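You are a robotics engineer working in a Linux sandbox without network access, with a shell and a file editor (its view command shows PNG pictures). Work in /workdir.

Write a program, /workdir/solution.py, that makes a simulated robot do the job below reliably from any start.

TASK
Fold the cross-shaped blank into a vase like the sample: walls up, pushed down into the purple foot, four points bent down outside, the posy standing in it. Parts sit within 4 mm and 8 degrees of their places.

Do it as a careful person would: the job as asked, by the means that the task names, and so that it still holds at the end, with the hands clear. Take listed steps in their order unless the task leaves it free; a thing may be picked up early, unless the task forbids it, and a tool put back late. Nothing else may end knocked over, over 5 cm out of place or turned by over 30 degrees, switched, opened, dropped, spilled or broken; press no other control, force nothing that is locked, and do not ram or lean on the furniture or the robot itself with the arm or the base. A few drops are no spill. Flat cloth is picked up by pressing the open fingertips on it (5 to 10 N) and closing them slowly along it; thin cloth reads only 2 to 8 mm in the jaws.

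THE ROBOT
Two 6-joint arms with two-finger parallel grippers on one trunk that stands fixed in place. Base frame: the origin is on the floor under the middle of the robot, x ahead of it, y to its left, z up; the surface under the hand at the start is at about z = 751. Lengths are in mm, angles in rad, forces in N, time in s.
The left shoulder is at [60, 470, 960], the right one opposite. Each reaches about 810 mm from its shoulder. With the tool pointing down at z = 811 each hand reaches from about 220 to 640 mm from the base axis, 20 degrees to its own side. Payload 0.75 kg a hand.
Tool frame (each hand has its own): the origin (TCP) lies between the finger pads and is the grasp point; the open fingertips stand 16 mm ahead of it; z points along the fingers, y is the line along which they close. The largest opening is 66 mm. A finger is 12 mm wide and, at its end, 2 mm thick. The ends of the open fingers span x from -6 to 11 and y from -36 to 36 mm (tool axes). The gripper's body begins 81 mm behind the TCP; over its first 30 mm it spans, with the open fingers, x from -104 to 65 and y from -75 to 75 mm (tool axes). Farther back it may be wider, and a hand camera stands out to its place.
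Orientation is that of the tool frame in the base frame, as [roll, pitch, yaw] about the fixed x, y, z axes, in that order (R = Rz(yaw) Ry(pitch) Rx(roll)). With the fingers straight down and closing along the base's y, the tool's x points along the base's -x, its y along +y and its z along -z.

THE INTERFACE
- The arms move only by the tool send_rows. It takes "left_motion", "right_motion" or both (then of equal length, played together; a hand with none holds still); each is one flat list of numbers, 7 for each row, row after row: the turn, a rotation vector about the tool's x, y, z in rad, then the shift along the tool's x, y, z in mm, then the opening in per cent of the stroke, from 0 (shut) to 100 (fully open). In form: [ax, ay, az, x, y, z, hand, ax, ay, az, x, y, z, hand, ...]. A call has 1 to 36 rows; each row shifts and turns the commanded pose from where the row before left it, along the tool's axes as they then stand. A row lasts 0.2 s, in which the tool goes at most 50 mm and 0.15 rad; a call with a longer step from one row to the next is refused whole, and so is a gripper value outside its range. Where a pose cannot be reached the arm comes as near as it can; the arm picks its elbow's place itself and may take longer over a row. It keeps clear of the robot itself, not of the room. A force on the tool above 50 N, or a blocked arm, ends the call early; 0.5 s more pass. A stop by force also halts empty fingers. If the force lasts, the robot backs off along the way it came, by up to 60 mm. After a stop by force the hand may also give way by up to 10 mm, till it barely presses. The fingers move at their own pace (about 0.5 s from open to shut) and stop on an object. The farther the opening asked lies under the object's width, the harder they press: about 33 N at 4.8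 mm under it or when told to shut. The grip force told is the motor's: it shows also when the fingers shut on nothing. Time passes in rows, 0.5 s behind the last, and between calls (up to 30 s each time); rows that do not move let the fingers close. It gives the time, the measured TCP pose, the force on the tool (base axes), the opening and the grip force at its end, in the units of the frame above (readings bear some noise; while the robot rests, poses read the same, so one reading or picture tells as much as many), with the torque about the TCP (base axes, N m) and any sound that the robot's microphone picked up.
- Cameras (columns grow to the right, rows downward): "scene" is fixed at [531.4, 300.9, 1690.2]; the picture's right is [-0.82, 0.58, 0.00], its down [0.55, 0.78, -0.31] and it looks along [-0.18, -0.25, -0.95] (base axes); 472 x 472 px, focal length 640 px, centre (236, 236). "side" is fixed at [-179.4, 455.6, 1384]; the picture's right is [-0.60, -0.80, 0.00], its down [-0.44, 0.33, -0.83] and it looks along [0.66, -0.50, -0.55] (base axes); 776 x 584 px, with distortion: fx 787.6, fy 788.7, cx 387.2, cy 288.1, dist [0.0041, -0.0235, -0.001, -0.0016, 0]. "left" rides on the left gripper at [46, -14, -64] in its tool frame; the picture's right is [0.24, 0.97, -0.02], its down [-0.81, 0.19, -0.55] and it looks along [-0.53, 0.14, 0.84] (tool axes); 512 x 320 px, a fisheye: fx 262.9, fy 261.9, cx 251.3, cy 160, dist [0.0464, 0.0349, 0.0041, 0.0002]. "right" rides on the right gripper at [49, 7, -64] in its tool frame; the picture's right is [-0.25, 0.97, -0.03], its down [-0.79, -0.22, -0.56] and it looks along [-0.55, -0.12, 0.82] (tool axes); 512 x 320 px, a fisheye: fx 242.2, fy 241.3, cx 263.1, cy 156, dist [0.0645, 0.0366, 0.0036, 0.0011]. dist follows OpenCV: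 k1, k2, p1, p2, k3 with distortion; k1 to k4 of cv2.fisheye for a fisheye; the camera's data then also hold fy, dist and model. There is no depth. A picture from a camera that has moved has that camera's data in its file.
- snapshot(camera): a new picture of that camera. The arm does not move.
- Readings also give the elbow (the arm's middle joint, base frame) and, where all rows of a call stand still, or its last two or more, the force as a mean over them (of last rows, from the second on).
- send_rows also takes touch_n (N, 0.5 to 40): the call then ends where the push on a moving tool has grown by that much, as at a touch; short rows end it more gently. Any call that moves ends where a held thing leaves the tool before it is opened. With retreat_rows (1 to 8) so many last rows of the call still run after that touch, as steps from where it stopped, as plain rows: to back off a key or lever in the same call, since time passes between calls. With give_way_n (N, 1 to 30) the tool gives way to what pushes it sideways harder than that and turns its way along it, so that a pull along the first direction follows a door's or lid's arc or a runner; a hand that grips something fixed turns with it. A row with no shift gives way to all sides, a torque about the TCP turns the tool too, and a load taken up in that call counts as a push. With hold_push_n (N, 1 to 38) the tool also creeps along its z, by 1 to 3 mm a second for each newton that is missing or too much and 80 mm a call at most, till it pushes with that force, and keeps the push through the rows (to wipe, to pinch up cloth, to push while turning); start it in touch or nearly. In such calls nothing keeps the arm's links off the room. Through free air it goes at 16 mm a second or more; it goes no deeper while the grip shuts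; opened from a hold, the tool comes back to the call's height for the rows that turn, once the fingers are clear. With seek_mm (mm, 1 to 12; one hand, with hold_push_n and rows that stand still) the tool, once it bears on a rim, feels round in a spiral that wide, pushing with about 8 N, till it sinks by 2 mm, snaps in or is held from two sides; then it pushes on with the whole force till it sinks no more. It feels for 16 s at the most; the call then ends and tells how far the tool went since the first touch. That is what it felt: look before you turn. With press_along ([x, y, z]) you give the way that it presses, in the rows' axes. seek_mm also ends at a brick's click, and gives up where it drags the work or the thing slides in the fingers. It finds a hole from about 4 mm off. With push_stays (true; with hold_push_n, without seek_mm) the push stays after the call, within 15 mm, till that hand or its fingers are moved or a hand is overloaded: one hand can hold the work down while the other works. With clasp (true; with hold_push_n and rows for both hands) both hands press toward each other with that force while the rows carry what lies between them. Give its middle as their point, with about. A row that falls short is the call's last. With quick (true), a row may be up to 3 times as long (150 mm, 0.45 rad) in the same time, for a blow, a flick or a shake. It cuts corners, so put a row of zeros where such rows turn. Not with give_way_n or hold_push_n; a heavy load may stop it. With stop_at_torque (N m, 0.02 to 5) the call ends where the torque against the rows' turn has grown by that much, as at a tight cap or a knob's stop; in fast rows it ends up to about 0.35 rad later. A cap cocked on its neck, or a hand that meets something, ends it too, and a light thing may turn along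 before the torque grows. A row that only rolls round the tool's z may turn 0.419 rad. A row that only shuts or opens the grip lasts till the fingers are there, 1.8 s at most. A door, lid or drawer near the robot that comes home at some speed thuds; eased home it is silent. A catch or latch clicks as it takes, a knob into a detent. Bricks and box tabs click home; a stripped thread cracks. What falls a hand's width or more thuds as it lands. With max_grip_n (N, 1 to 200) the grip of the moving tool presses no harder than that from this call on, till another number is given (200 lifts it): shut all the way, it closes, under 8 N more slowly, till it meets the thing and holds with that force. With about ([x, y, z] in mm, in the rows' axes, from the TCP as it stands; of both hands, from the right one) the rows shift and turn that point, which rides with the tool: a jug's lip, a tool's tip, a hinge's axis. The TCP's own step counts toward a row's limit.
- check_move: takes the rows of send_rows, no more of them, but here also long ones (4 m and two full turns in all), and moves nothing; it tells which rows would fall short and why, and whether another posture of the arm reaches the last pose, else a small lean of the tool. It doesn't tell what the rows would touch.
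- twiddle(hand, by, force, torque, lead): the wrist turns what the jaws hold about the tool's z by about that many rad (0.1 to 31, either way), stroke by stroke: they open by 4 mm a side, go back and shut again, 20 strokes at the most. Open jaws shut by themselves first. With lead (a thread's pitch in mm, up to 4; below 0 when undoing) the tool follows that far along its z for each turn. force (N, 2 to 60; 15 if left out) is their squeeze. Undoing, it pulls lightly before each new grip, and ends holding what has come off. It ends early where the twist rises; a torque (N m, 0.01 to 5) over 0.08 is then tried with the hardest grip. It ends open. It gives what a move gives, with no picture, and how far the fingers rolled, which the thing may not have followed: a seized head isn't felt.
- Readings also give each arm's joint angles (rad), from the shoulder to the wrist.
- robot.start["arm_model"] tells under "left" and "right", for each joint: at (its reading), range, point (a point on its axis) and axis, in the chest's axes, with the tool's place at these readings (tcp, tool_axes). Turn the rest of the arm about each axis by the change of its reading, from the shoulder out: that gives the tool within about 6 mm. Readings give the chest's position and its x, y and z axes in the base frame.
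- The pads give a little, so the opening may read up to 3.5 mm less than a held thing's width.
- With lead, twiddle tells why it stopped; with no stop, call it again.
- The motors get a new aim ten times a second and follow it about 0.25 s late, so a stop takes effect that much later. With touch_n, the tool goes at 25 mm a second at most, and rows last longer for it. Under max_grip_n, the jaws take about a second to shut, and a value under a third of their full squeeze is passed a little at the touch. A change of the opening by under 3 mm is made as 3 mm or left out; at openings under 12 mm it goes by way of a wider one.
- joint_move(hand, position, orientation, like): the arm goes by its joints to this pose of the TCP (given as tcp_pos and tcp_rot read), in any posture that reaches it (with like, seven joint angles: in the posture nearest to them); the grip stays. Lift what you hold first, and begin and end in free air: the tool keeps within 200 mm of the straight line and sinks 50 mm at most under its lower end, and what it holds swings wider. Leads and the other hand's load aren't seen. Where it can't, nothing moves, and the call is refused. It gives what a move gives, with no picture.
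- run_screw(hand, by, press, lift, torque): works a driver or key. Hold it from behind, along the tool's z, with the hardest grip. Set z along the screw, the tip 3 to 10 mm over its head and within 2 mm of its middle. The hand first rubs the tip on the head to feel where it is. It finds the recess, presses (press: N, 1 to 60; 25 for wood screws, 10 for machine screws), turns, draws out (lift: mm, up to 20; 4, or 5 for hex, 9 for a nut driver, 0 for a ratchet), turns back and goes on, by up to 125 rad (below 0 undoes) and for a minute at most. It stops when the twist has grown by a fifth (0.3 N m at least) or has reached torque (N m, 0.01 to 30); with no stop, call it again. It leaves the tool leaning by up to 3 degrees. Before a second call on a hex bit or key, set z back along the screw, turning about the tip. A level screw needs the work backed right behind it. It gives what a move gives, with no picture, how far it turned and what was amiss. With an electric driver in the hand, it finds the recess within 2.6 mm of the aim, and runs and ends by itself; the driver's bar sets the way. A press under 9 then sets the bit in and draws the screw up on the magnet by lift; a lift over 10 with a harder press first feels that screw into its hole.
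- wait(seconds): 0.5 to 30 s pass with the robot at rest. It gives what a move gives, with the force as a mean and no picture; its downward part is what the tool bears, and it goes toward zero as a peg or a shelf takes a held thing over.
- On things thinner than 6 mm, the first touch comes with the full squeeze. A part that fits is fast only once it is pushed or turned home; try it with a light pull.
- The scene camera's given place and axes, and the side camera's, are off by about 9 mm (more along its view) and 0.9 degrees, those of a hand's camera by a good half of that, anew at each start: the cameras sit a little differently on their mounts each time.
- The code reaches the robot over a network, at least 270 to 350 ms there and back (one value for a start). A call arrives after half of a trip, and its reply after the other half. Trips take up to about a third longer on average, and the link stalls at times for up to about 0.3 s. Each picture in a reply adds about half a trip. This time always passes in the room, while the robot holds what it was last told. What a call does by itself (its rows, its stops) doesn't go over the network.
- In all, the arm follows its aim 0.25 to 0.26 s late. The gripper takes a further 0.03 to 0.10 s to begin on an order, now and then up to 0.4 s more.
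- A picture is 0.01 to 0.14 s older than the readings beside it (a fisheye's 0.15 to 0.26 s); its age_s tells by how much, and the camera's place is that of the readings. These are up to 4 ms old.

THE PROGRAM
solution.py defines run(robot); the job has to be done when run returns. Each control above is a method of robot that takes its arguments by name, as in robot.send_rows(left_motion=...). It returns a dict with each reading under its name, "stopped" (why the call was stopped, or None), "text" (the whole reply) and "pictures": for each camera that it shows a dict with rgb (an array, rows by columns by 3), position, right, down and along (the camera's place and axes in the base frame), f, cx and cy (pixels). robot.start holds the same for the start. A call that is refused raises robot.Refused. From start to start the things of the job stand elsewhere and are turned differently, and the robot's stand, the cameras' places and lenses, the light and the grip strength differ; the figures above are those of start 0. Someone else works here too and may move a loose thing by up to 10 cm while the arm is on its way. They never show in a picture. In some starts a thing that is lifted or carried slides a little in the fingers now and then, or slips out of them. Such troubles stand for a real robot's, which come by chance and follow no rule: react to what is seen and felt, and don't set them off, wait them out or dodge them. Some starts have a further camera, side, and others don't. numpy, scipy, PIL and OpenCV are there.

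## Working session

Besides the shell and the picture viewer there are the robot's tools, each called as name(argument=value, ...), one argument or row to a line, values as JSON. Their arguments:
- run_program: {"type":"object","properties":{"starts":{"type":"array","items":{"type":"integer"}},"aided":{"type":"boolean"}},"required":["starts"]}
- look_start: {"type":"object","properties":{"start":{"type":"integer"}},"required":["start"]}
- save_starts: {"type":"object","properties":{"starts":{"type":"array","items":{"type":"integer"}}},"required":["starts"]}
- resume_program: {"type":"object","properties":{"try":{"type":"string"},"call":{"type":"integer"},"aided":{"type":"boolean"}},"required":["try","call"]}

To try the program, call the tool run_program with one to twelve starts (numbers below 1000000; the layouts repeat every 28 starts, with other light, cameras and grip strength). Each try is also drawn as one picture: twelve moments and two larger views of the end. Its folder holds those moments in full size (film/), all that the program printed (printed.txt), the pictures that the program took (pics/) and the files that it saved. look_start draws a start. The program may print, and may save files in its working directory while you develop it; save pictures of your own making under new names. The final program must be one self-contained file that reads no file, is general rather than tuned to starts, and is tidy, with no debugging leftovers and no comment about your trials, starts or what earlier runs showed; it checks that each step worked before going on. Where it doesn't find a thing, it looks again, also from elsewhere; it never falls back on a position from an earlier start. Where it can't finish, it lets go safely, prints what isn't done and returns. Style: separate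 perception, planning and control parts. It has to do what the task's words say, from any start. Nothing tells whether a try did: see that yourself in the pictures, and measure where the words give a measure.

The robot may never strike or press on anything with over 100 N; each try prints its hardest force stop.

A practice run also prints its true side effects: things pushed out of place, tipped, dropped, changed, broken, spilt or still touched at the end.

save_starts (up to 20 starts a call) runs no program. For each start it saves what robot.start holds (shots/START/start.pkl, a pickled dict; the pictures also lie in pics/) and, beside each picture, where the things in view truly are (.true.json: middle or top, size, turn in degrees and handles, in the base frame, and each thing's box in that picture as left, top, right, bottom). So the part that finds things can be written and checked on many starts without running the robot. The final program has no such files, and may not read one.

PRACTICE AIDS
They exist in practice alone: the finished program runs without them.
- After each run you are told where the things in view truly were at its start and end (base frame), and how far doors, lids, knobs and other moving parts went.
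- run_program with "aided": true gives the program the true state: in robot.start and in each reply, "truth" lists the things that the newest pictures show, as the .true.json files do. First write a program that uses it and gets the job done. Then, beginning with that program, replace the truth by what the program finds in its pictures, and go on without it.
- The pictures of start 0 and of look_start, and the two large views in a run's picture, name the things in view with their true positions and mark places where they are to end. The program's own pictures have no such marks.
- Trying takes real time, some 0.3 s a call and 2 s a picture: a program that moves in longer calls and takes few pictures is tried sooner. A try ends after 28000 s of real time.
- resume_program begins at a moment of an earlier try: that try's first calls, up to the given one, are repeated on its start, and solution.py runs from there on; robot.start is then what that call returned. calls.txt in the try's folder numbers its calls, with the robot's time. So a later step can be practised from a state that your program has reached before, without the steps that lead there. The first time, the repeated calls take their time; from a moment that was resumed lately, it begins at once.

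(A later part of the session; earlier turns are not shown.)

```bash
cd /workdir && wc -l src/*.py && cat src/00_head.py src/10_arm.py src/20_vision.py
```

```text
   161 src/00_head.py
   115 src/10_arm.py
   267 src/20_vision.py
   305 src/30_shapes.py
   306 src/35_find.py
   201 src/40_control.py
   220 src/50_plan.py
   378 src/55_motions.py
   202 src/60_skills.py
   192 src/70_job.py
  2347 total
"""Fold a cross-shaped card blank into a vase in its purple foot and stand the posy in it.

Parts: geometry, arm model, perception, control, planning, and the job's steps.
Lengths are in mm and angles in rad; a pose is a pair (position, rotation matrix).
"""
import contextlib
import itertools
from collections import namedtuple

import cv2
import numpy as np
from scipy.spatial import ConvexHull

# ======================================================================================
# Geometry
# ======================================================================================

DEG = np.pi / 180
QUARTER = np.pi / 2
UP = np.array([0.0, 0.0, 1.0])
ORIGIN = (np.zeros(3), np.eye(3))


class Setback(Exception):
    """A step did not work out."""


class Slip(Setback):
    """A held thing has left the fingers."""


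def rot_x(a):
    c, s = np.cos(a), np.sin(a)
    return np.array([[1, 0, 0], [0, c, -s], [0, s, c]])


def rot_y(a):
    c, s = np.cos(a), np.sin(a)
    return np.array([[c, 0, s], [0, 1, 0], [-s, 0, c]])


def rot_z(a):
    c, s = np.cos(a), np.sin(a)
    return np.array([[c, -s, 0], [s, c, 0], [0, 0, 1]])


def turn(vector):
    """Rotation matrix of a rotation vector."""
    return cv2.Rodrigues(np.array(vector, float))[0]


def turn_vector(rot):
    """Rotation vector of a rotation matrix."""
    skew = np.array([rot[2, 1] - rot[1, 2], rot[0, 2] - rot[2, 0], rot[1, 0] - rot[0, 1]]) / 2
    sine, cosine = np.linalg.norm(skew), (np.trace(rot) - 1) / 2
    if sine < 1e-7:
        return skew if cosine > 0 else cv2.Rodrigues(np.array(rot))[0].ravel()
    return skew * np.arctan2(sine, cosine) / sine


def length(v):
    return np.linalg.norm(v, axis=-1)


def apart(a, b):
    """Level distance between points."""
    return length((a - b)[..., :2])


def unit(v):
    v = np.asarray(v, float)
    return v / np.maximum(length(v), 1e-9)[..., None]


def heading(angle):
    """Level unit vector at a bearing."""
    return np.array([np.cos(angle), np.sin(angle), 0.0])


def bearing(v):
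    return np.arctan2(v[1], v[0])


def wrap(angle, period=2 * np.pi):
    return (angle + period / 2) % period - period / 2


def ramp(value, zero, one):
    """0 at `zero`, 1 at `one`, straight between and level beyond."""
    return np.clip((value - zero) / (one - zero), 0, 1)


def place(pose, points):
    return np.asarray(points, float) @ pose[1].T + pose[0]


def unplace(pose, points):
    return (np.asarray(points, float) - pose[0]) @ pose[1]


def compose(a, b):
    return a[0] + a[1] @ b[0], a[1] @ b[1]


def invert(pose):
    return -pose[0] @ pose[1], pose[1].T


def nudged(pose, change):
    """The pose shifted and turned along its own axes by six small numbers."""
    return compose(pose, (change[:3], turn(change[3:])))


def blend(a, b, share):
    return a[0] + share * (b[0] - a[0]), a[1] @ turn(share * turn_vector(a[1].T @ b[1]))


def shifted(pose, shift):
    return pose[0] + shift, pose[1]


def backed(pose, distance):
    """A tool pose drawn back along its fingers."""
    return shifted(pose, -distance * pose[1][:, 2])


def pose_distance(a, b, lever=200.0):
    return max(length(a[0] - b[0]), lever * length(turn_vector(a[1].T @ b[1])))


def in_between(steps, spacing):
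    """(pose, opening) steps, filled in so that none is longer than `spacing`."""
    filled = [steps[0]]
    for (a, gap_a), (b, gap_b) in zip(steps, steps[1:]):
        for share in np.linspace(0, 1, int(pose_distance(a, b) / spacing) + 2)[1:]:
            filled.append((blend(a, b, share), gap_a + share * (gap_b - gap_a)))
    return filled


def tool_axes(pointing, closing):
    """Tool rotation with the fingers along `pointing` that close along `closing`."""
    z = unit(pointing)
    x = unit(np.cross(closing, z))
    return np.column_stack([x, np.cross(z, x), z])


def grid(*ranges):
    """All combinations of the given coordinates, one to a row."""
    return np.stack(np.meshgrid(*ranges, indexing="ij"), -1).reshape(-1, len(ranges)).astype(float)


def ring(radius, height, count=24):
    angles = np.arange(count) * 2 * np.pi / count
    return np.column_stack([radius * np.cos(angles), radius * np.sin(angles), np.full(count, height)])


def four_ways(points):
    """Points together with their copies at each quarter turn about the vertical."""
    return np.concatenate([np.asarray(points, float) @ rot_z(k * QUARTER).T for k in range(4)])


# ======================================================================================
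# Arm model
# ======================================================================================

SIDES = ("left", "right")
SHOULDER = {"left": np.array([60.0, 470.0, 960.0]), "right": np.array([60.0, -470.0, 960.0])}
JOINT_SIGNS = {"left": np.array([-1, 1, 1, -1, 1, -1]), "right": np.ones(6)}
JOINT_MIN = np.array([-1.35, -0.5, 0.62, -2.9, -1.72, -2.9])
JOINT_MAX = np.array([1.35, 1.14, 2.95, 2.9, 2.1, 2.9])
UPPER_ARM, UPPER_ARM_SKEW, FOREARM, HAND = 305.85, 0.196, 300.0, 199.8
FLANGE = np.array([[0.0, 0.0, 1.0], [0.0, 1.0, 0.0], [-1.0, 0.0, 0.0]])
STIFFNESS = np.array([43.0, 265.0, 227.0, 78.0, 37.0, 10.4]) * 1000
FULL_GAP = 66.0


def nearer_shoulder(point):
    return min(SHOULDER.values(), key=lambda shoulder: apart(shoulder, point))


def arm_links(side, q):
    """Elbow, wrist and tool rotation at the joint angles q."""
    base = rot_z(q[0])
    lean = q[1] + UPPER_ARM_SKEW
    elbow = SHOULDER[side] + base @ [UPPER_ARM * np.sin(lean), 0, UPPER_ARM * np.cos(lean)]
    forearm = base @ rot_y(q[1] + q[2] - QUARTER)
    rot = forearm @ rot_x(q[3]) @ rot_y(q[4]) @ rot_x(q[5]) @ FLANGE
    return elbow, elbow + FOREARM * forearm[:, 0], rot


def tool_pose(side, q):
    _, wrist, rot = arm_links(side, q)
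    return wrist + HAND * rot[:, 2], rot


def within_reach(side, pose):
    """A tool pose, drawn so far toward the shoulder that the elbow stays bent."""
    wrist = backed(pose, HAND)[0] - SHOULDER[side]
    return shifted(pose, -unit(wrist) * max(length(wrist) - (UPPER_ARM + FOREARM - 6), 0))


def both_postures(side, pose):
    """Joint angles of a tool pose, with the wrist bent one way and the other."""
    wrist = backed(pose, HAND)[0] - SHOULDER[side]
    span = np.clip(length(wrist), 50, UPPER_ARM + FOREARM - 0.01)
    at_shoulder = np.arccos((UPPER_ARM**2 + span**2 - FOREARM**2) / (2 * UPPER_ARM * span))
    at_elbow = np.arccos((UPPER_ARM**2 + FOREARM**2 - span**2) / (2 * UPPER_ARM * FOREARM))
    arm = [bearing(wrist),
           np.arctan2(length(wrist[:2]), wrist[2]) - at_shoulder - UPPER_ARM_SKEW,
           np.pi - at_elbow + UPPER_ARM_SKEW]
    m = (rot_z(arm[0]) @ rot_y(arm[1] + arm[2] - QUARTER)).T @ pose[1] @ FLANGE.T
    bend = np.arccos(np.clip(m[0, 0], -1, 1))
    return [np.array(arm + [np.arctan2(s * m[1, 0], -s * m[2, 0]), s * bend,
                            np.arctan2(s * m[0, 1], s * m[0, 2])]) for s in (1, -1)]


def joint_angles(side, pose, near=None):
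    """Joint angles of a tool pose (of the two wrist postures the one nearer to `near`)."""
    postures = both_postures(side, pose)
    if near is None:
        return min(postures, key=lambda q: abs(q[3]))
    postures = [near + wrap(q - near) for q in postures]
    return min(postures, key=lambda q: length(q - near))


def joint_give(side, q, force):
    """How far the joints' commands must lead for the tool to push with a force."""
    position = tool_pose(side, q)[0]
    levers = np.array([tool_pose(side, q + step)[0] - position for step in 1e-4 * np.eye(6)]) * 1e4
    return levers @ force / STIFFNESS


def joint_room(q):
    """Distance of a posture from the nearest joint limit; negative where it is out of reach."""
    return min((q - JOINT_MIN).min(), (JOINT_MAX - q).min())


# Cross-sections of one finger in the tool's axes: z, x from, x to, y from, y to (y from its pad).
FINGER_CUTS = np.array([[15.3, -1.15, 8.6, 0, 2.1], [-42, -21.8, 20.1, 5.8, 27],
                        [-48, -23, 22, 5.8, 36], [-60, -23, 22, 5.8, 39], [-81, -23, 22, 5.8, 34]])
FINGERTIP = np.array([3.7, 0.0, 15.5])


def finger_cut(cut, gap, sign, count=2):
    z, x0, x1, y0, y1 = cut
    return grid(np.linspace(x0, x1, count), sign * (gap / 2 + np.linspace(y0, y1, count)), [z])


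def shell(low, high, step=16):
    """Points on the faces of a box."""
    points = grid(*(np.linspace(a, b, int((b - a) / step) + 2) for a, b in zip(low, high)))
    return points[((points == low) | (points == high)).any(1)]


HAND_BODY = np.concatenate([shell([-33, -75, -105], [33, 75, -81]),
                            shell([36, -28, -81], [65, 28, -52]),
                            shell([-104, -25, -160], [-33, 25, -92], 22),
                            shell([-45, -35, -215], [40, 35, -105], 28)])
FINGER = np.concatenate([finger_cut(cut, 0, 1, 3)
                         for cut in [*np.linspace(*FINGER_CUTS[:2], 6), *FINGER_CUTS[2:]]])


def hand_points(gap):
    """Points on the hand, in the tool's axes."""
    finger = FINGER + [0, gap / 2, 0]
    return np.concatenate([HAND_BODY, finger, finger * [1, -1, 1]])


def link_points(side, q):
    """Points on the upper arm and the forearm."""
    elbow, wrist, _ = arm_links(side, q)
    links = [np.linspace(a, b, 10)[:, None] + ring(36, 0, 6) @ tool_axes(b - a, heading(q[0] + QUARTER)).T
             for a, b in ((SHOULDER[side], elbow), (elbow, wrist))]
    return np.reshape(links, (-1, 3))


# ======================================================================================
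# Perception: pictures, edges and least squares
# ======================================================================================

class Unknown:
    """Numbers that the pictures refine, with a Gaussian prior."""

    def __init__(self, value, spread):
        self.value = np.array(value, float)
        self.prior = self.value.copy()
        self.spread = np.broadcast_to(np.array(spread, float), self.value.shape).copy()


def pose_error(shift, angle):
    return Unknown(np.zeros(6), [shift] * 3 + [angle] * 3)


def told_pose(picture):
    """A camera's pose as its picture tells it."""
    u, _, v = np.linalg.svd(np.array([picture[k] for k in ("right", "down", "along")], float).T)
    return np.array(picture["position"], float), u @ v


def read_pose(reading, side):
    """A tool's pose as the motors tell it."""
    roll, pitch, yaw = reading[side + "_tcp_rot"]
    return np.array(reading[side + "_tcp_pos"], float), rot_z(yaw) @ rot_y(pitch) @ rot_x(roll)


class Lens:
    def __init__(self, picture):
        self.focal = np.array([picture["f"], picture.get("fy", picture["f"])], float)
        self.centre = np.array([picture["cx"], picture["cy"]], float) - 0.5
        self.fisheye = picture.get("model") == "fisheye"
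        self.dist = np.array(picture.get("dist", np.zeros(5)), float)

    def fisheye_gain(self, angle):
        k, square = self.dist, angle * angle
        return 1 + square * (k[0] + square * (k[1] + square * (k[2] + square * k[3])))

    def pixels(self, points):
        """Pixels of points given in the camera's axes."""
        if self.fisheye:
            off_axis = np.maximum(np.hypot(points[..., 0], points[..., 1]), 1e-9)
            angle = np.arctan2(off_axis, points[..., 2])
            flat = points[..., :2] * (angle * self.fisheye_gain(angle) / off_axis)[..., None]
        else:
            k1, k2, p1, p2, k3 = self.dist
            depth = np.maximum(points[..., 2], 1.0)
            x, y = points[..., 0] / depth, points[..., 1] / depth
            r2 = np.minimum(x * x + y * y, 1.0)
            gain = 1 + r2 * (k1 + r2 * (k2 + r2 * k3))
            flat = np.stack([x * gain + 2 * p1 * x * y + p2 * (r2 + 2 * x * x),
                             y * gain + 2 * p2 * x * y + p1 * (r2 + 2 * y * y)], -1)
        return flat * self.focal + self.centre


class FixedCamera:
    """A camera in the room, which sits a little off its told pose."""

    def __init__(self, name):
        self.name = name
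        self.error = pose_error(9, 0.9 * DEG)
        self.unknowns = [self.error]

    def anchor(self, picture, near):
        return told_pose(picture)

    def pose(self, told):
        return nudged(told, self.error.value)


class HandCamera:
    """A camera on a hand: both its mount and the arm's joint readings are a little off."""

    def __init__(self, side, mount):
        self.name = side
        self.told_mount = mount
        self.error = pose_error(5, 0.5 * DEG)
        self.joint_error = Unknown(np.zeros(6), np.array([1.2, 0.8, 0.8, 2.5, 2.5, 2.5]) * DEG)
        self.unknowns = [self.error, self.joint_error]

    def mount(self):
        return nudged(self.told_mount, self.error.value)

    def anchor(self, picture, near):
        """The joint readings at which a picture was taken."""
        return joint_angles(self.name, compose(told_pose(picture), invert(self.told_mount)), near)

    def pose(self, q):
        return compose(tool_pose(self.name, q + self.joint_error.value), self.mount())


def sample(image, pixels, outside=np.nan):
    """Values of a float picture between its pixels."""
    flat = np.asarray(pixels, np.float32).reshape(-1, 2)
    padded = np.resize(flat, (len(flat) // 1024 + 1, 1024, 2))
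    values = cv2.remap(image, padded[..., 0], padded[..., 1], cv2.INTER_LINEAR,
                       borderMode=cv2.BORDER_CONSTANT, borderValue=(outside,) * 4)
    values = values.reshape((-1,) + image.shape[2:])[:len(flat)]
    return values.reshape(np.shape(pixels)[:-1] + image.shape[2:])


def colour_maps(rgb):
    """How well each pixel fits each colour (0 to 1), judged against the table's white."""
    logs = np.log(cv2.GaussianBlur(rgb, (0, 0), 0.8) + 12)
    tones = np.dstack([logs.mean(2), (logs[..., 0] + logs[..., 2]) / 2 - logs[..., 1],
                       logs[..., 2] - logs[..., 0]])
    some = tones[::3, ::3].reshape(-1, 3)
    grey = some[(np.abs(some[:, 1]) < 0.11) & (np.abs(some[:, 2]) < 0.3)]
    grey = grey if len(grey) > 100 else some
    white = np.median(grey[grey[:, 0] > np.percentile(grey[:, 0], 95) - 0.3], axis=0)
    light, magenta, blue = np.moveaxis(tones - white, 2, 0)
    plain = ramp(np.abs(magenta + 0.02), 0.2, 0.12)
    lilac = ramp(magenta, 0.04, 0.09) * ramp(magenta, 0.33, 0.26) * ramp(blue, -0.3, -0.18)
    lilac = cv2.morphologyEx(lilac, cv2.MORPH_OPEN, np.ones((3, 3), np.uint8))
    lilac = cv2.morphologyEx(lilac, cv2.MORPH_CLOSE, np.ones((5, 5), np.uint8))
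    glare = ramp(rgb.max(2), 240, 252) * ramp(rgb.min(2), 170, 200)
    return {
        "board": ramp(light, -0.25, -0.42) * ramp(light, -1.35, -1.1) * plain * ramp(blue, -0.25, -0.15),
        "table": ramp(light, -0.55, -0.35) * ramp(np.abs(magenta), 0.1, 0.06),
        "dark": ramp(light, -0.25, -0.45) * plain,
        "bright": ramp(light, -0.75, -0.45),
        "lilac": lilac,
        "card": np.maximum(lilac, 0.7 * glare),
        "purple": ramp(magenta, 0.24, 0.34) * ramp(blue, -0.18, -0.05),
        "pink": ramp(magenta, 0.2, 0.3) * ramp(blue, -0.15, -0.25) * ramp(blue, -0.9, -0.75),
        "green": ramp(magenta, -0.17, -0.28) * ramp(blue - 1.7 * magenta, -0.05, 0.1),
        "yellow": ramp(magenta, -0.1, -0.18) * ramp(blue - 1.7 * magenta, -0.02, -0.15),
    }


THING_COLOURS = ("lilac", "purple", "pink", "green", "yellow")


class View:
    """One picture with its camera's geometry."""

    def __init__(self, camera, picture, near=None, gap=None):
        self.camera = camera
        self.lens = Lens(picture)
        self.anchor = camera.anchor(picture, near)
        self.gap = gap
        self.rgb = cv2.GaussianBlur(np.asarray(picture["rgb"], np.float32), (0, 0), 0.6)
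        self.chroma = (self.rgb @ np.float32([1, -2, 1]))[..., None]
        self.maps = colour_maps(self.rgb)
        self.coloured = np.minimum(sum(self.maps[colour] for colour in THING_COLOURS), 1)
        self.clear = np.ones(self.rgb.shape[:2], np.float32)
        self.play = pose_error(0.5, 0.12 * DEG) if gap is not None else pose_error(0.8, 1e-6)
        self.unknowns = camera.unknowns + [self.play]

    def pose(self):
        return nudged(self.camera.pose(self.anchor), self.play.value)

    def project(self, points):
        return self.lens.pixels(unplace(self.pose(), points))

    def hide(self, points, radius):
        """Mark the pixels that are covered by balls round points."""
        sizes = radius * self.lens.focal[0] / length(points - self.pose()[0])
        for (u, v), size in zip(np.clip(self.project(points), -3000, 3000), sizes):
            cv2.circle(self.clear, (int(u), int(v)), int(size) + 1, 0, -1)

    def evidence(self, colour):
        """A map with 1 where a colour shows, -1 where background does, 0 where it may be hidden."""
        own = self.maps[colour]
        return (own - (1 - own) * (1 - self.coloured)) * self.clear


def edge_samples(edges, step):
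    """Points along edges (start, end, a point inside); each with one ahead and one inward."""
    start, end, inner = np.moveaxis(np.reshape(edges, (-1, 3, 3)), 1, 0)
    counts = np.maximum(length(end - start) // step, 1).astype(int)
    edge = np.repeat(np.arange(len(counts)), counts)
    shares = (np.arange(len(edge)) - (np.cumsum(counts) - counts)[edge] + 0.5) / counts[edge]
    points = start[edge] + shares[:, None] * (end - start)[edge]
    return np.stack([points, points + 0.2 * unit(end - start)[edge],
                     points + 0.2 * unit(inner[edge] - points)], 1)


class Outline:
    """The edges of one shape as found in one view, within `span` pixels of where expected."""

    NOISE = 0.6

    def __init__(self, view, shape, span):
        self.view, self.shape, self.span = view, shape, span
        self.unknowns = shape.depends_on(view)
        samples = shape.rim(view)
        at, ahead, inward = np.moveaxis(shape.pixels(view, samples), 1, 0)
        normals = unit(ahead - at)[:, ::-1] * [1, -1]
        normals *= np.where(((inward - at) * normals).sum(1) > 0, -1, 1)[:, None]
        image, inside, outside, unhidden = shape.looks(view)
        in_sight = (sample(unhidden, at - 2.5 * normals, 0) > 0.5) & (sample(unhidden, at + 4 * normals, 0) > 0.5)
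        at, normals, self.expected = at[in_sight], normals[in_sight], samples[in_sight, 0]
        rows, offsets = self.steps(at, normals, image, inside, outside)
        self.points, self.normals = self.expected[rows], normals[rows]
        self.pixels = at[rows] + self.normals * offsets[:, None]

    def steps(self, at, normals, image, inside, outside):
        """Which samples have a step from `inside` to `outside` along their normal, and how far off."""
        offsets = np.arange(-self.span - 3, self.span + 3.1, 0.5)
        line = at[:, None] + normals[:, None] * offsets[:, None]
        colours = sample(image, line)
        contrast = length(colours[:, 3:-7] - colours[:, 7:-3])
        before, here, after = contrast[:, :-2], contrast[:, 1:-1], contrast[:, 2:]
        fitting = sample(inside, line[:, 1:-11], 0) * sample(outside, line[:, 11:-1], 0)
        peak = (here >= before) & (here > after) & (here > 8) & (fitting > 0.35)
        score = np.where(peak, fitting * np.sqrt(here), 0) / (1 + 0.5 * (offsets[6:-6] / self.span) ** 2)
        rows = np.flatnonzero(score.max(1) > 0)
        best = rows, score[rows].argmax(1)
        fine = (before[best] - after[best]) / (before[best] - 2 * here[best] + after[best]) / 4
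        return rows, offsets[6:-6][best[1]] + fine

    def misfit(self):
        """Distances in pixels between the shape's edges and the found ones."""
        return ((self.shape.pixels(self.view, self.points) - self.pixels) * self.normals).sum(1)

    def matches(self, tolerance=1.2):
        return int((np.abs(self.misfit()) < tolerance).sum())


def merit(outlines, tolerance=1.2):
    """Edge points found where the shapes have them, less half of those in sight that are not."""
    return sum(1.5 * outline.matches(tolerance) - 0.5 * len(outline.expected) for outline in outlines)


def support(outlines):
    """Share of the edge points in sight that were found where the shapes have them."""
    return sum(o.matches() for o in outlines) / max(sum(len(o.expected) for o in outlines), 40)


def adjust(outlines, free, rounds=3):
    """Robust Gauss-Newton fit of the free unknowns."""
    ends = np.cumsum([len(u.value) for u in free])
    columns = {id(u): np.arange(end - len(u.value), end) for u, end in zip(free, ends)}
    spread = np.concatenate([u.spread for u in free])
    for _ in range(rounds):
        normal = np.eye(len(spread))
        slope = np.concatenate([u.value - u.prior for u in free]) / spread
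        for outline in outlines:
            own = [u for u in outline.unknowns if id(u) in columns]
            if not own or not len(outline.points):
                continue
            misfit, jacobian = outline.misfit(), []
            for unknown in own:
                for i, step in enumerate(unknown.spread * 1e-4):
                    unknown.value[i] += step
                    jacobian.append((outline.misfit() - misfit) * 1e4)
                    unknown.value[i] -= step
            weight = 1 / (1 + (misfit / max(0.5, outline.span / 5)) ** 2) / Outline.NOISE**2
            jacobian, index = np.array(jacobian), np.concatenate([columns[id(u)] for u in own])
            normal[np.ix_(index, index)] += (jacobian * weight) @ jacobian.T
            slope[index] += (jacobian * weight) @ misfit
        change = np.linalg.solve(normal, slope) * spread
        for unknown in free:
            unknown.value -= change[columns[id(unknown)]]


def fit(pairs, free, spans=(10, 5, 3), earlier=()):
    """Fit unknowns to (view, shape) pairs and earlier outlines, seeking edges in ever narrower bands."""
    for span in spans:
        outlines = [Outline(view, shape, span) for view, shape in pairs]
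        adjust([*outlines, *earlier], free)
    return outlines
```

```bash
cd /workdir && cat src/30_shapes.py; cat ed.py build.py
```

```text
# ======================================================================================
# Perception: the shapes of the things
# ======================================================================================

class Solid:
    """A convex body, for the edges that bound it as seen from a point."""

    def __init__(self, *corners):
        self.corners = np.concatenate(corners)
        self.middle = self.corners.mean(0)
        hull = ConvexHull(self.corners)
        self.planes = hull.equations
        self.edges = np.array([[face, other, *np.delete(hull.simplices[face], k)]
                               for face, others in enumerate(hull.neighbors)
                               for k, other in enumerate(others) if face < other])

    def contour(self, eye):
        facing = self.planes @ np.append(eye, 1) > 0
        ends = self.edges[facing[self.edges[:, 0]] != facing[self.edges[:, 1]], 2:]
        return [(a, b, self.middle) for a, b in self.corners[ends]]


def inward_as_seen(samples, eye):
    """For edge samples, the inward direction that is square to the edge and the line of sight."""
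    at, ahead, inward = np.moveaxis(samples, 1, 0)
    across = unit(np.cross(ahead - at, at - eye))
    return across * np.sign(((inward - at) * across).sum(1))[:, None]


def spots_in(corners):
    """A few points well inside a convex part, its middle first."""
    middle = np.mean(corners, axis=0)
    return np.vstack([middle, middle + 0.7 * (corners[::len(corners) // 13 + 1] - middle)])


class Shape:
    """A thing at a position, with a yaw and a lean (a level rotation vector)."""

    NAME, COLOUR = "", ""
    STEP = 3.0
    SHORTLIST = 300
    MIDDLE, VIEW_DISTANCE = 30 * UP, 220.0
    PERIOD = 2 * np.pi
    SPREAD = (30, 30, 15, 15 * DEG, 2 * DEG, 2 * DEG)
    SOLIDS = ()

    def __init__(self, pose=ORIGIN):
        self.where = Unknown(np.zeros(6), self.SPREAD)
        self.unknowns = [self.where]
        self.put(pose)

    def put(self, pose):
        """Take a pose as the best guess."""
        axis = np.cross(UP, pose[1][:, 2])
        lean = unit(axis) * np.arctan2(length(axis), pose[1][2, 2])
        self.where.value[:] = self.where.prior[:] = [*pose[0], bearing((turn(-lean) @ pose[1])[:, 0]), *lean[:2]]

    def restore(self, values):
        for unknown, value in zip(self.unknowns, values):
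            unknown.value[:] = unknown.prior[:] = value

    @property
    def position(self):
        return self.where.value[:3].copy()

    @property
    def yaw(self):
        return self.where.value[3]

    @property
    def lean(self):
        return length(self.where.value[4:])

    def pose(self):
        return self.position, turn([*self.where.value[4:], 0]) @ rot_z(self.yaw)

    def world(self, points):
        return place(self.pose(), points)

    def pixels(self, view, points):
        return view.project(self.world(points))

    def depends_on(self, view):
        return view.unknowns + self.unknowns

    def rim(self, view):
        """Edge samples along the outline that a view should show."""
        eye = unplace(self.pose(), view.pose()[0])
        return edge_samples([edge for solid in self.SOLIDS for edge in solid.contour(eye)], self.STEP)

    def looks(self, view):
        """The picture in which edges are sought, and maps of inside, outside and unhidden."""
        own = view.maps[self.COLOUR]
        return view.chroma, own, (1 - own) * view.clear, (1 - view.coloured + own) * view.clear

    def hull(self):
        """Its outermost points, in its own axes."""
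        return self.SOLIDS[0].corners

    def stances(self):
        """The ways in which it can rest on a level top: a rotation and its origin's height."""
        return [(np.eye(3), 0.0)]


class Board(Shape):
    """The folding board; its origin is the middle of its top and its y runs along it."""

    NAME, STEP = "board", 10.0
    SPREAD = (30, 30, 15, 15 * DEG, 0.02 * DEG, 0.02 * DEG)
    HALF = np.array([100.0, 290.0])
    THICKNESS, STAND_HEIGHT, STAND_HALF = 8.0, 30.0, 25.0
    SOLIDS = (Solid(grid([-100.2, 100.2], [-290.7, 290.7], [-7.5, -1.5])),)

    def looks(self, view):
        return view.rgb, view.maps["dark"] * view.clear, view.maps["table"], (1 - view.coloured) * view.clear

    def margin(self, points):
        """How far points lie inside its edge."""
        return (self.HALF - np.abs(unplace(self.pose(), points)[..., :2])).min(-1)


class Foot(Shape):
    """The purple foot; its origin is the middle of its underside."""

    NAME, COLOUR, STEP, PERIOD = "foot", "purple", 2.5, QUARTER
    HEIGHT, RIM, SEAT = 37.0, 31.4, 4.0
    SOLIDS = (Solid(four_ways([[RIM, RIM, HEIGHT], [39, 0, 15], [30.5, 30.5, 0]])),)

    def spots(self):
        """Points of each colour, in its own axes."""
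        return [("purple", spots_in(self.SOLIDS[0].corners))]


class Posy(Shape):
    """The posy; its origin is the middle of its underside and its y is across the flat leaf."""

    NAME, COLOUR = "posy", "green"
    MIDDLE, VIEW_DISTANCE = 85 * UP, 235.0
    SPREAD = (30, 30, 2.5, 15 * DEG, 2 * DEG, 2 * DEG)
    RADIUS, HEIGHT = 23.1, 172.0
    STUMP = Solid(ring(18, 0), ring(RADIUS, 7.5), ring(RADIUS, 35.3))
    LEAF = Solid(grid([-8.1, 8.1], [-2.5, 2.5], [105, 150]), grid([-0.4, 0.4], [-2.5, 2.5], [HEIGHT]))
    SOLIDS = (STUMP, LEAF)
    FLOWERS = np.array([[-29.5, 18.2, 120], [1.6, -32.2, 113], [29.1, 17.8, 120.5]])

    @property
    def lies(self):
        return self.lean > 30 * DEG

    def spots(self):
        leaf = grid([0], [0], np.linspace(60, 160, 6))
        flowers = self.FLOWERS[:, None] + ring(7, 0, 3)
        return [("green", np.vstack([spots_in(self.STUMP.corners), leaf])),
                ("pink", flowers[0]), ("yellow", np.vstack(flowers[1:]))]

    def hull(self):
        return np.vstack([self.STUMP.corners, self.LEAF.corners, *(self.FLOWERS[:, None] + ring(19, -8, 6))])

    def stances(self):
        lying = [(rot_y(-84 * DEG) @ rot_z(-bearing(flower)), self.RADIUS) for flower in self.FLOWERS]
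        return super().stances() + lying


class Sample(Shape):
    """The finished sample on its plinth."""

    NAME, COLOUR, PERIOD = "sample", "purple", QUARTER
    PLINTH, HEIGHT = 19.0, 195.0
    SOLIDS = (Solid(Foot.SOLIDS[0].corners + PLINTH * UP),)

    def spots(self):
        return [("purple", spots_in(self.SOLIDS[0].corners)), ("card", ring(42, 92, 8)),
                ("green", grid([0], [0], np.linspace(110, 185, 8)))]


class Card(Shape):
    """The blank: a base with four walls, each with a point. Its origin is the middle of the base.

    A point on it is given as x and y in a panel's axes, and that panel's number.
    """

    NAME, COLOUR, STEP, PERIOD = "blank", "card", 4.0, QUARTER
    SHORTLIST = 1200
    MIDDLE, VIEW_DISTANCE = 40 * UP, 235.0
    HALF, WALL, POINT = 25.6, 74.4, 31.0
    PANELS = ([[(0, -HALF), (WALL, -HALF), (WALL, HALF), (0, HALF)]] * 4
              + [[(0, -24.5), (10, -24.5), (POINT, 0), (10, 24.5), (0, 24.5)]] * 4
              + [[(-HALF, -HALF), (HALF, -HALF), (HALF, HALF), (-HALF, HALF)]])

    def __init__(self):
        super().__init__()
        self.bends = Unknown(np.zeros(8), 4 * DEG)
        self.unknowns.append(self.bends)
        self.corners = [np.array([(*corner, n) for corner in panel]) for n, panel in enumerate(self.PANELS)]
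        self.samples = edge_samples([(a, b, panel.mean(0)) for panel in self.corners
                                     for a, b in zip(panel, np.roll(panel, 1, 0))], self.STEP)

    @property
    def walls(self):
        """How far each wall is raised."""
        return self.bends.value[:4]

    @property
    def points(self):
        """How far each point is bent outward from its wall."""
        return self.bends.value[4:]

    def bend(self, hinges, angle):
        """Take an angle as the best guess for some hinges (0 to 3 walls, 4 to 7 points)."""
        self.bends.value[hinges] = self.bends.prior[hinges] = angle

    @classmethod
    def wall_frame(cls, wall, angle):
        """A wall's axes: at the middle of its hinge, x along the wall and z off its inner face."""
        return cls.HALF * heading(wall * QUARTER), rot_z(wall * QUARTER) @ rot_y(-angle)

    def frames(self):
        walls = [self.wall_frame(wall, angle) for wall, angle in enumerate(self.walls)]
        points = [compose(wall, ([self.WALL, 0, 0], rot_y(angle))) for wall, angle in zip(walls, self.points)]
        return walls + points + [(np.zeros(3), np.eye(3))]

    def folded(self, points):
        """Points on the panels in the base's axes."""
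        origins, rots = (np.array(part)[np.rint(points[..., 2]).astype(int)] for part in zip(*self.frames()))
        return origins + (rots[..., :2] @ points[..., :2, None])[..., 0]

    def pixels(self, view, points):
        return super().pixels(view, self.folded(points))

    def covers(self, eye, rays):
        """Which rays from a point meet the card (all in the base's axes)."""
        met = np.zeros(len(rays), bool)
        for frame, panel in zip(self.frames(), self.corners):
            start, ways = unplace(frame, eye), rays @ frame[1]
            x, y = (start[:2] - ways[:, :2] * start[2] / (ways[:, 2:] + 1e-12)).T[..., None] - panel.T[:2, None]
            side = np.roll(panel, -1, 0) - panel
            met |= (side[:, 0] * y > side[:, 1] * x).all(1)
        return met

    def silhouette(self, view):
        """The pixels that it covers."""
        covered = np.zeros(view.clear.shape, np.uint8)
        corners = np.concatenate(self.corners)
        sixteenths = np.rint(16 * np.clip(self.pixels(view, corners), -3000, 3000)).astype(np.int32)
        for panel in range(len(self.corners)):
            cv2.fillConvexPoly(covered, sixteenths[corners[:, 2] == panel], 1, shift=4)
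        return covered > 0

    def rim(self, view):
        eye = unplace(self.pose(), view.pose()[0])
        samples = self.folded(self.samples)
        rays, pixel = unit(samples[:, 0] - eye), inward_as_seen(samples, eye) / view.lens.focal[0]
        within, beside, beyond = (self.covers(eye, rays + count * pixel) for count in (4, -1, -5))
        return self.samples[within & ~beside & ~beyond]

    def looks(self, view):
        _, inside, _, unhidden = super().looks(view)
        return view.rgb, inside, (1 - view.maps["lilac"]) * view.clear, unhidden

    def spots(self):
        return [("card", self.folded(np.vstack([spots_in(panel) for panel in self.corners[::-1]])))]

    def hull(self):
        return self.folded(self.samples[::4, 0])

    def stances(self):
        tilts = (0, 20 * DEG, max(self.walls.min(), 10 * DEG))
        return [(rot_y(tilt) @ rot_z(wall * QUARTER), self.HALF * np.sin(tilt))
                for tilt in tilts for wall in range(4 if tilt and np.ptp(self.walls) > 20 * DEG else 1)]


class Fingers:
    """The hand's own fingers as its camera sees them, given in the tool's axes."""

    def rim(self, view, step=1.5):
        eye = view.camera.mount()[0]
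        ends = [Solid(*(finger_cut(cut, view.gap, sign) for cut in FINGER_CUTS[:2])) for sign in (1, -1)]
        return edge_samples([(a, b, inner) for end in ends for a, b, inner in end.contour(eye)
                             if max(a[2], b[2]) > 0], step)

    def looks(self, view):
        """Lit faces of the fingers look grey, so only edges against something bright count."""
        return view.rgb, 1 - view.maps["bright"], view.maps["bright"], np.ones_like(view.clear)

    def pixels(self, view, points):
        return view.lens.pixels(unplace(view.camera.mount(), points))

    def depends_on(self, view):
        return [view.camera.error]

    def mask(self, view):
        """Mark the pixels that the fingers cover."""
        covered = np.zeros(view.clear.shape, np.uint8)
        cuts = np.concatenate([np.linspace(a, b, 4, endpoint=False) for a, b in zip(FINGER_CUTS, FINGER_CUTS[1:])])
        for sign in (1, -1):
            pixels = self.pixels(view, np.array([finger_cut(cut, view.gap, sign, 3) for cut in cuts]))
            pixels = np.round(np.clip(pixels, -3000, 3000)).astype(np.int32)
            for pair in zip(pixels, pixels[1:]):
                cv2.fillConvexPoly(covered, cv2.convexHull(np.concatenate(pair)), 1)
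        view.clear = 1 - cv2.dilate(covered, np.ones((7, 7), np.uint8)).astype(np.float32)


FINGERS = Fingers()


import re
def sub(f,a,b,n=1):
    import glob
    f=glob.glob(f'/workdir/src/{f}*')[0];s=open(f).read()
    assert s.count(a)>=1 and (n!=1 or s.count(a)==1),(f,a[:60],s.count(a));open(f,'w').write(s.replace(a,b))
def between(f,a,b,new):
    import glob
    f=glob.glob(f'/workdir/src/{f}*')[0];s=open(f).read();i=s.index(a);j=s.index(b,i+1) if b else len(s);open(f,'w').write(s[:i]+new+s[j:])
import sys,glob
parts=sorted(glob.glob('/workdir/src/*.py'))+(['/workdir/dev/rec.py']+sys.argv[1:] if sys.argv[1:] else [])
open('/workdir/solution.py','w').write(''.join(open(f).read() for f in parts).rstrip()+'\n')
compile(open('/workdir/solution.py').read(),'solution.py','exec')
```

```bash
cd /workdir && cat src/35_find.py
```

```text
# ======================================================================================
# Perception: finding the things
# ======================================================================================

TABLE_HEIGHT = 751.0


def spot_board(view):
    """The board's rough pose from one view, or None."""
    cell, height = 5.0, TABLE_HEIGHT + Board.THICKNESS
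    xs, ys, steps = np.arange(120, 820, cell), np.arange(-640, 640, cell), np.arange(-69, 70) * cell
    area = grid(xs, ys, [height]).reshape(len(xs), len(ys), 3)
    plan = sample((view.maps["board"] - view.maps["table"]) * view.clear, view.project(area), 0)
    matches = []
    for yaw in np.arange(-90, 90, 2.5) * DEG:
        beyond = -Board((np.zeros(3), rot_z(yaw))).margin(grid(steps, steps, [0])).reshape(len(steps), -1)
        inside, around = (beyond < 0) & (beyond > -35), (beyond > 0) & (beyond < 25)
        scores = cv2.filter2D(plan, -1, inside / inside.sum() - around / around.sum())
        matches.append((scores.max(), area.reshape(-1, 3)[scores.argmax()], rot_z(yaw)))
    score, *pose = max(matches, key=lambda match: match[0])
    return Board(pose) if score > 0.6 else None


def probes(thing, views):
    """For each view and each of a thing's colours: the view, its evidence, and the points of that colour."""
    return [(view, view.evidence(colour), points) for colour, points in thing.spots() for view in views]


def likeness(probed, positions, rot):
    """How well the views show a thing's colours if it is turned by `rot` and put at each position."""
    return np.mean([sample(evidence, view.project(positions[:, None] + points @ rot.T), 0).mean(1)
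                    for view, evidence, points in probed], axis=0)


def likely_poses(thing, views, floor, stances, sweep, count=1):
    """The best few distinct poses of a thing on one of the `floor` points, turned within `sweep`."""
    whole, found = probes(thing, views), []
    core = [(view, evidence, points[:1]) for view, evidence, points in whole[:len(views)]]
    for (stance, height), yaw in itertools.product(stances, np.arange(-sweep / 2, sweep / 2, 7.5 * DEG)):
        rot, positions = rot_z(yaw) @ stance, floor + height * UP
        positions = positions[np.argsort(-likeness(core, positions, rot))[:thing.SHORTLIST]]
        scores = likeness(whole, positions, rot)
        found += [(scores[i], positions[i], rot) for i in np.argsort(-scores)[:30]]
    poses = []
    for _, position, rot in sorted(found, key=lambda entry: -entry[0]):
        if all(length(position - p) > 25 or rot[:, 2] @ r[:, 2] < 0.8 for p, r in poses):
            poses.append((position, rot))
        if len(poses) == count:
            break
    return poses


def card_rides_along(before, after):
    """Whether the card's pattern stands still between two views from a hand that has moved."""
    region = np.maximum(before.maps["lilac"], before.maps["purple"]) * cv2.erode(before.clear, np.ones((15, 15)))

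    def pattern(view):
        light = np.log(view.rgb.mean(2) + 12)
        return unit((region * (cv2.GaussianBlur(light, (0, 0), 3) - cv2.GaussianBlur(light, (0, 0), 6))).ravel())

    return pattern(before) @ pattern(after) > 0.55


class Fitting:
    """The result of fitting a thing's outline to views, within some spread of a guessed pose."""

    GROUNDED = (30, 30, 0.15, 15 * DEG, 0.15 * DEG, 0.15 * DEG)
    CENTRED = (0.25, 0.25, 5, 0.5 * DEG, 1 * DEG, 1 * DEG)

    def __init__(self, thing, views, guess, hinges=(), spread=None):
        self.thing = thing
        before = [unknown.value.copy() for unknown in thing.unknowns]
        thing.put(guess)
        thing.where.spread[:] = spread or thing.SPREAD
        free = thing.unknowns + [view.play for view in views]
        for unknown in free:
            unknown.value[:] = unknown.prior
        pairs = [(view, thing) for view in views]
        if len(hinges):
            fit(pairs, [thing.where], (10, 5))
            for hinge in hinges:
                self.scan(views, hinge)
        outlines = fit(pairs, free)
        self.values = [unknown.value.copy() for unknown in thing.unknowns]
        self.support = support(outlines)
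        position, rot = self.pose = thing.pose()
        self.score = self.support * likeness(probes(thing, views), position[None], rot)[0]
        thing.restore(before)

    def scan(self, views, hinge):
        """Set a hinge of the card to the angle at which it covers the most of its colour and the least else."""
        def cover(angle):
            card.bend(hinge, angle)
            return sum(signs[card.silhouette(view)].sum() for view, signs in zip(views, evidence))

        card, evidence = self.thing, [view.evidence("card") for view in views]
        card.bend(hinge, max(np.arange(0, 100 if hinge < 4 else 130, 4) * DEG, key=cover))


class Scene:
    """What is known of the things on the table."""

    def __init__(self, board, card):
        self.board, self.card, self.stand = board, card, card.position
        self.foot, self.posy, self.sample = Foot(), Posy(), Sample()
        self.loose = (self.foot, self.card, self.posy)
        # Things that must be measured again, each with those of its hinges that may have moved.
        self.doubtful = {}

    @classmethod
    def begun_from(cls, view):
        """The board and the flat blank on its stand as one view shows them, or None."""
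        board, card = spot_board(view), Card()
        if not board:
            return None
        tops = board.world(grid(np.arange(-90, 91, 6), np.arange(-276, 277, 6), [Board.STAND_HEIGHT]))
        fitting = Fitting(card, [view], *likely_poses(card, [view], tops, card.stances(), QUARTER))
        card.put(fitting.pose)
        return cls(board, card) if fitting.support > 0.5 else None

    def floor(self, points):
        """Points dropped onto the board or the table."""
        heights = self.board.position[2] - Board.THICKNESS * (self.board.margin(points) < -12)
        return np.concatenate([points[..., :2], heights[..., None]], -1)

    def follow_board(self, views):
        """Measure the board anew in views from the room: it can slide, with the stand and the sample on it."""
        board, before = self.board, self.board.pose()
        board.put(before)
        board.where.spread[:] = Fitting.GROUNDED
        outlines = fit([(view, board) for view in views if view.gap is None], [board.where])
        if support(outlines) < 0.5 or pose_distance(before, board.pose()) < 2.5:
            board.put(before)
        change = compose(board.pose(), invert(before))
        self.stand = place(change, self.stand)
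        self.sample.put(compose(change, self.sample.pose()))

    @staticmethod
    def unmoved(thing, views):
        """Whether views show a thing where it is thought to be, or too little of that place to tell."""
        spans = [np.clip(6 * view.lens.focal[0] // length(view.pose()[0] - thing.position), 4, 14) for view in views]
        outlines = [Outline(view, thing, span) for view, span in zip(views, spans)]
        return sum(o.matches(0.8 * o.span) - 0.6 * len(o.expected) for o in outlines) > -8

    def fitting(self, thing, views, guess, hinges):
        """A fitting from a guess; a foot that is well on the board stands flat on it."""
        position, rot = guess
        if thing is self.foot and self.board.margin(position) > 20 and position[2] < self.board.position[2] + 7:
            return Fitting(thing, views, (self.floor(position), rot_z(bearing(rot[:, 0]))), spread=Fitting.GROUNDED)
        return Fitting(thing, views, guess, hinges)

    def track(self, thing, views, hinges):
        """Fittings of a thing that is about where it is thought to be; deep in the foot, the blank is centred."""
        position, rot = thing.pose()
        if thing is self.card and self.deep_in_foot(thing):
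            centred = self.foot.world(self.height_in_foot(thing) * UP), rot_z(self.square_to_foot(thing))
            return [Fitting(thing, views, centred, hinges, Fitting.CENTRED)]
        nearby = position + grid(np.arange(-20, 21, 5), np.arange(-20, 21, 5), [0])
        guesses = [(position, rot)] + likely_poses(thing, views, nearby, [(rot, 0)], thing.PERIOD)
        return [self.fitting(thing, views, guess, hinges) for guess in guesses]

    def search(self, thing, views, hinges):
        """Fittings of a thing that may rest anywhere on the board or round it."""
        floor = self.floor(self.board.world(grid(np.arange(-200, 321, 8), np.arange(-440, 441, 8), [0])))
        if thing is not self.sample:
            floor = floor[length(floor - self.sample.position) > 65]
        if thing is self.card:
            for top in (self.stand, self.foot.position + 25 * UP):
                floor[length((floor - top)[:, :2]) < 35, 2] = top[2]
        guesses = likely_poses(thing, views, floor, thing.stances(), 2 * np.pi, 3)
        return [self.fitting(thing, views, guess, hinges) for guess in guesses]

    def locate(self, thing, views, anywhere=True):
        """Bring a thing's pose up to date, with what stands in it; tells whether the views show it."""
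        hinges = self.doubtful.get(thing, ())
        fittings = self.track(thing, views, hinges) if thing.position.any() else []
        if anywhere and not any(fitting.support > 0.6 for fitting in fittings):
            fittings += self.search(thing, views, hinges)
        if thing is not self.sample:
            fittings = [fitting for fitting in fittings if apart(fitting.pose[0], self.sample.position) > 50]
        best = max(fittings, key=lambda fitting: fitting.score, default=None)
        if not best or best.support < 0.45:
            return False
        self.move(thing, best.pose)
        thing.restore(best.values)
        return True

    def load(self, thing):
        """A thing with all that is carried along with it."""
        return self.together(thing) if thing is self.foot else [thing]

    def move(self, thing, pose):
        """Take a pose as the best guess for a thing; its load goes along."""
        change = compose(pose, invert(thing.pose()))
        for part in self.load(thing):
            part.put(compose(change, part.pose()))

    def height_in_foot(self, thing):
        return thing.position[2] - self.foot.position[2]

    def in_foot(self, thing):
        x, y, z = unplace(self.foot.pose(), thing.position)
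        return bool(thing.position.any()) and np.hypot(x, y) < 15 and z < Foot.HEIGHT + 8

    def deep_in_foot(self, thing):
        return self.in_foot(thing) and self.height_in_foot(thing) < Foot.SEAT + 9

    def square_to_foot(self, thing):
        """The yaw nearest to a thing's own at which it is square to the foot."""
        return thing.yaw + wrap(self.foot.yaw - thing.yaw, QUARTER)

    def together(self, thing):
        """The things that form one piece with a thing, the foot first."""
        piece = [other for other in self.loose if self.in_foot(other)]
        return piece if thing in piece else [thing]

    def doubt(self, thing, hinges=()):
        self.doubtful[thing] = sorted({*self.doubtful.get(thing, ()), *hinges})


# ======================================================================================
# Perception: calibration
# ======================================================================================

def seat_camera(camera, views):
    """Find how a hand's camera sits on its mount from views of the open fingers; tells whether they fit."""
    backdrop = np.sqrt(np.mean([view.maps["bright"] for view in views], axis=0))
    camera.error.value[:] = 0
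    eye, rot = camera.mount()
    samples = FINGERS.rim(views[0], 3)
    samples = samples[samples[:, 0, 2] > -20]
    at, inward = samples[:, 0], inward_as_seen(samples, eye)
    for step, margin in ((2.0, 1.5), (0.8, 0.7)):
        shifts = np.arange(-10, 11) * step
        tries = camera.error.value[:3] + grid(shifts, shifts, shifts)
        inner, outer = (views[0].lens.pixels((at + offset * inward - eye) @ rot - tries[:, None])
                        for offset in (margin, -margin))
        contrasts = sample(backdrop, outer, 0) - sample(backdrop, inner, 0)
        best = contrasts.sum(1).argmax()
        camera.error.value[:3] = tries[best]
    fit([(view, FINGERS) for view in views], [camera.error])
    for view in views:
        FINGERS.mask(view)
    return np.mean(contrasts[best] > 0.2) > 0.6


def aim_roughly(view, scene, reach):
    """Turn a view by up to `reach` until the board and the blank lie where it shows them."""
    spots = scene.board.world(grid(np.arange(-130, 131, 20), np.arange(-320, 321, 20), [0]))
    on_board = scene.board.margin(spots) > 0
    contrast = view.maps["board"] - view.maps["table"]
    signs = [(spots[on_board], contrast * (1 - view.coloured)), (spots[~on_board], -contrast),
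             (scene.card.world(scene.card.spots()[0][1]), 3 * view.evidence("card"))]
    best = np.zeros(3)
    for step, count in ((reach / 7, 7), (reach / 18, 2)):
        tilts = np.arange(-count, count + 1) * step
        tries = best + grid(tilts, tilts, np.array([-2.5, 0, 2.5]) * step)
        turns = np.array([turn(vector) for vector in tries])
        scores = sum(sample(image * view.clear, view.lens.pixels(unplace(view.pose(), points) @ turns), 0).sum(1)
                     for points, image in signs)
        best = tries[scores.argmax()]
    view.play.value[3:] += best


class Calibration:
    """Fits the errors of cameras and joint readings together with the things' poses."""

    def __init__(self, scene):
        self.scene, self.views, self.outlines = scene, [], []
        self.things = [scene.board, scene.card]

    def count(self, camera):
        return sum(view.camera is camera for view in self.views)

    def pairs(self, views):
        return [(view, shape) for view in views for shape in self.things + [FINGERS] * (view.gap is not None)]

    def unknowns(self, views):
        return [thing.where for thing in self.things] + list(dict.fromkeys(u for v in views for u in v.unknowns))

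    def add(self, views):
        for view in views:
            self.add_view(view)
            self.scene.stand = self.scene.card.position

    def add_view(self, view):
        """Take in a view, unless the board and the blank cannot be made out in it."""
        free = self.unknowns(self.views + [view])
        before = [unknown.value.copy() for unknown in free]
        first = self.count(view.camera) == 0
        aim_roughly(view, self.scene, (3 if view.gap is None else 10 if first else 6) * DEG)
        outlines = fit(self.pairs([view]), free, (12, 6, 3), self.outlines)
        if support(outlines[:2]) > 0.4:
            self.views.append(view)
            self.outlines += outlines
        else:
            for unknown, value in zip(free, before):
                unknown.value[:] = value

    def refine(self, things):
        """Fit all views anew, with further things in them."""
        self.things += things
        self.outlines = fit(self.pairs(self.views), self.unknowns(self.views), (4, 3))
        self.scene.stand = self.scene.card.position
```

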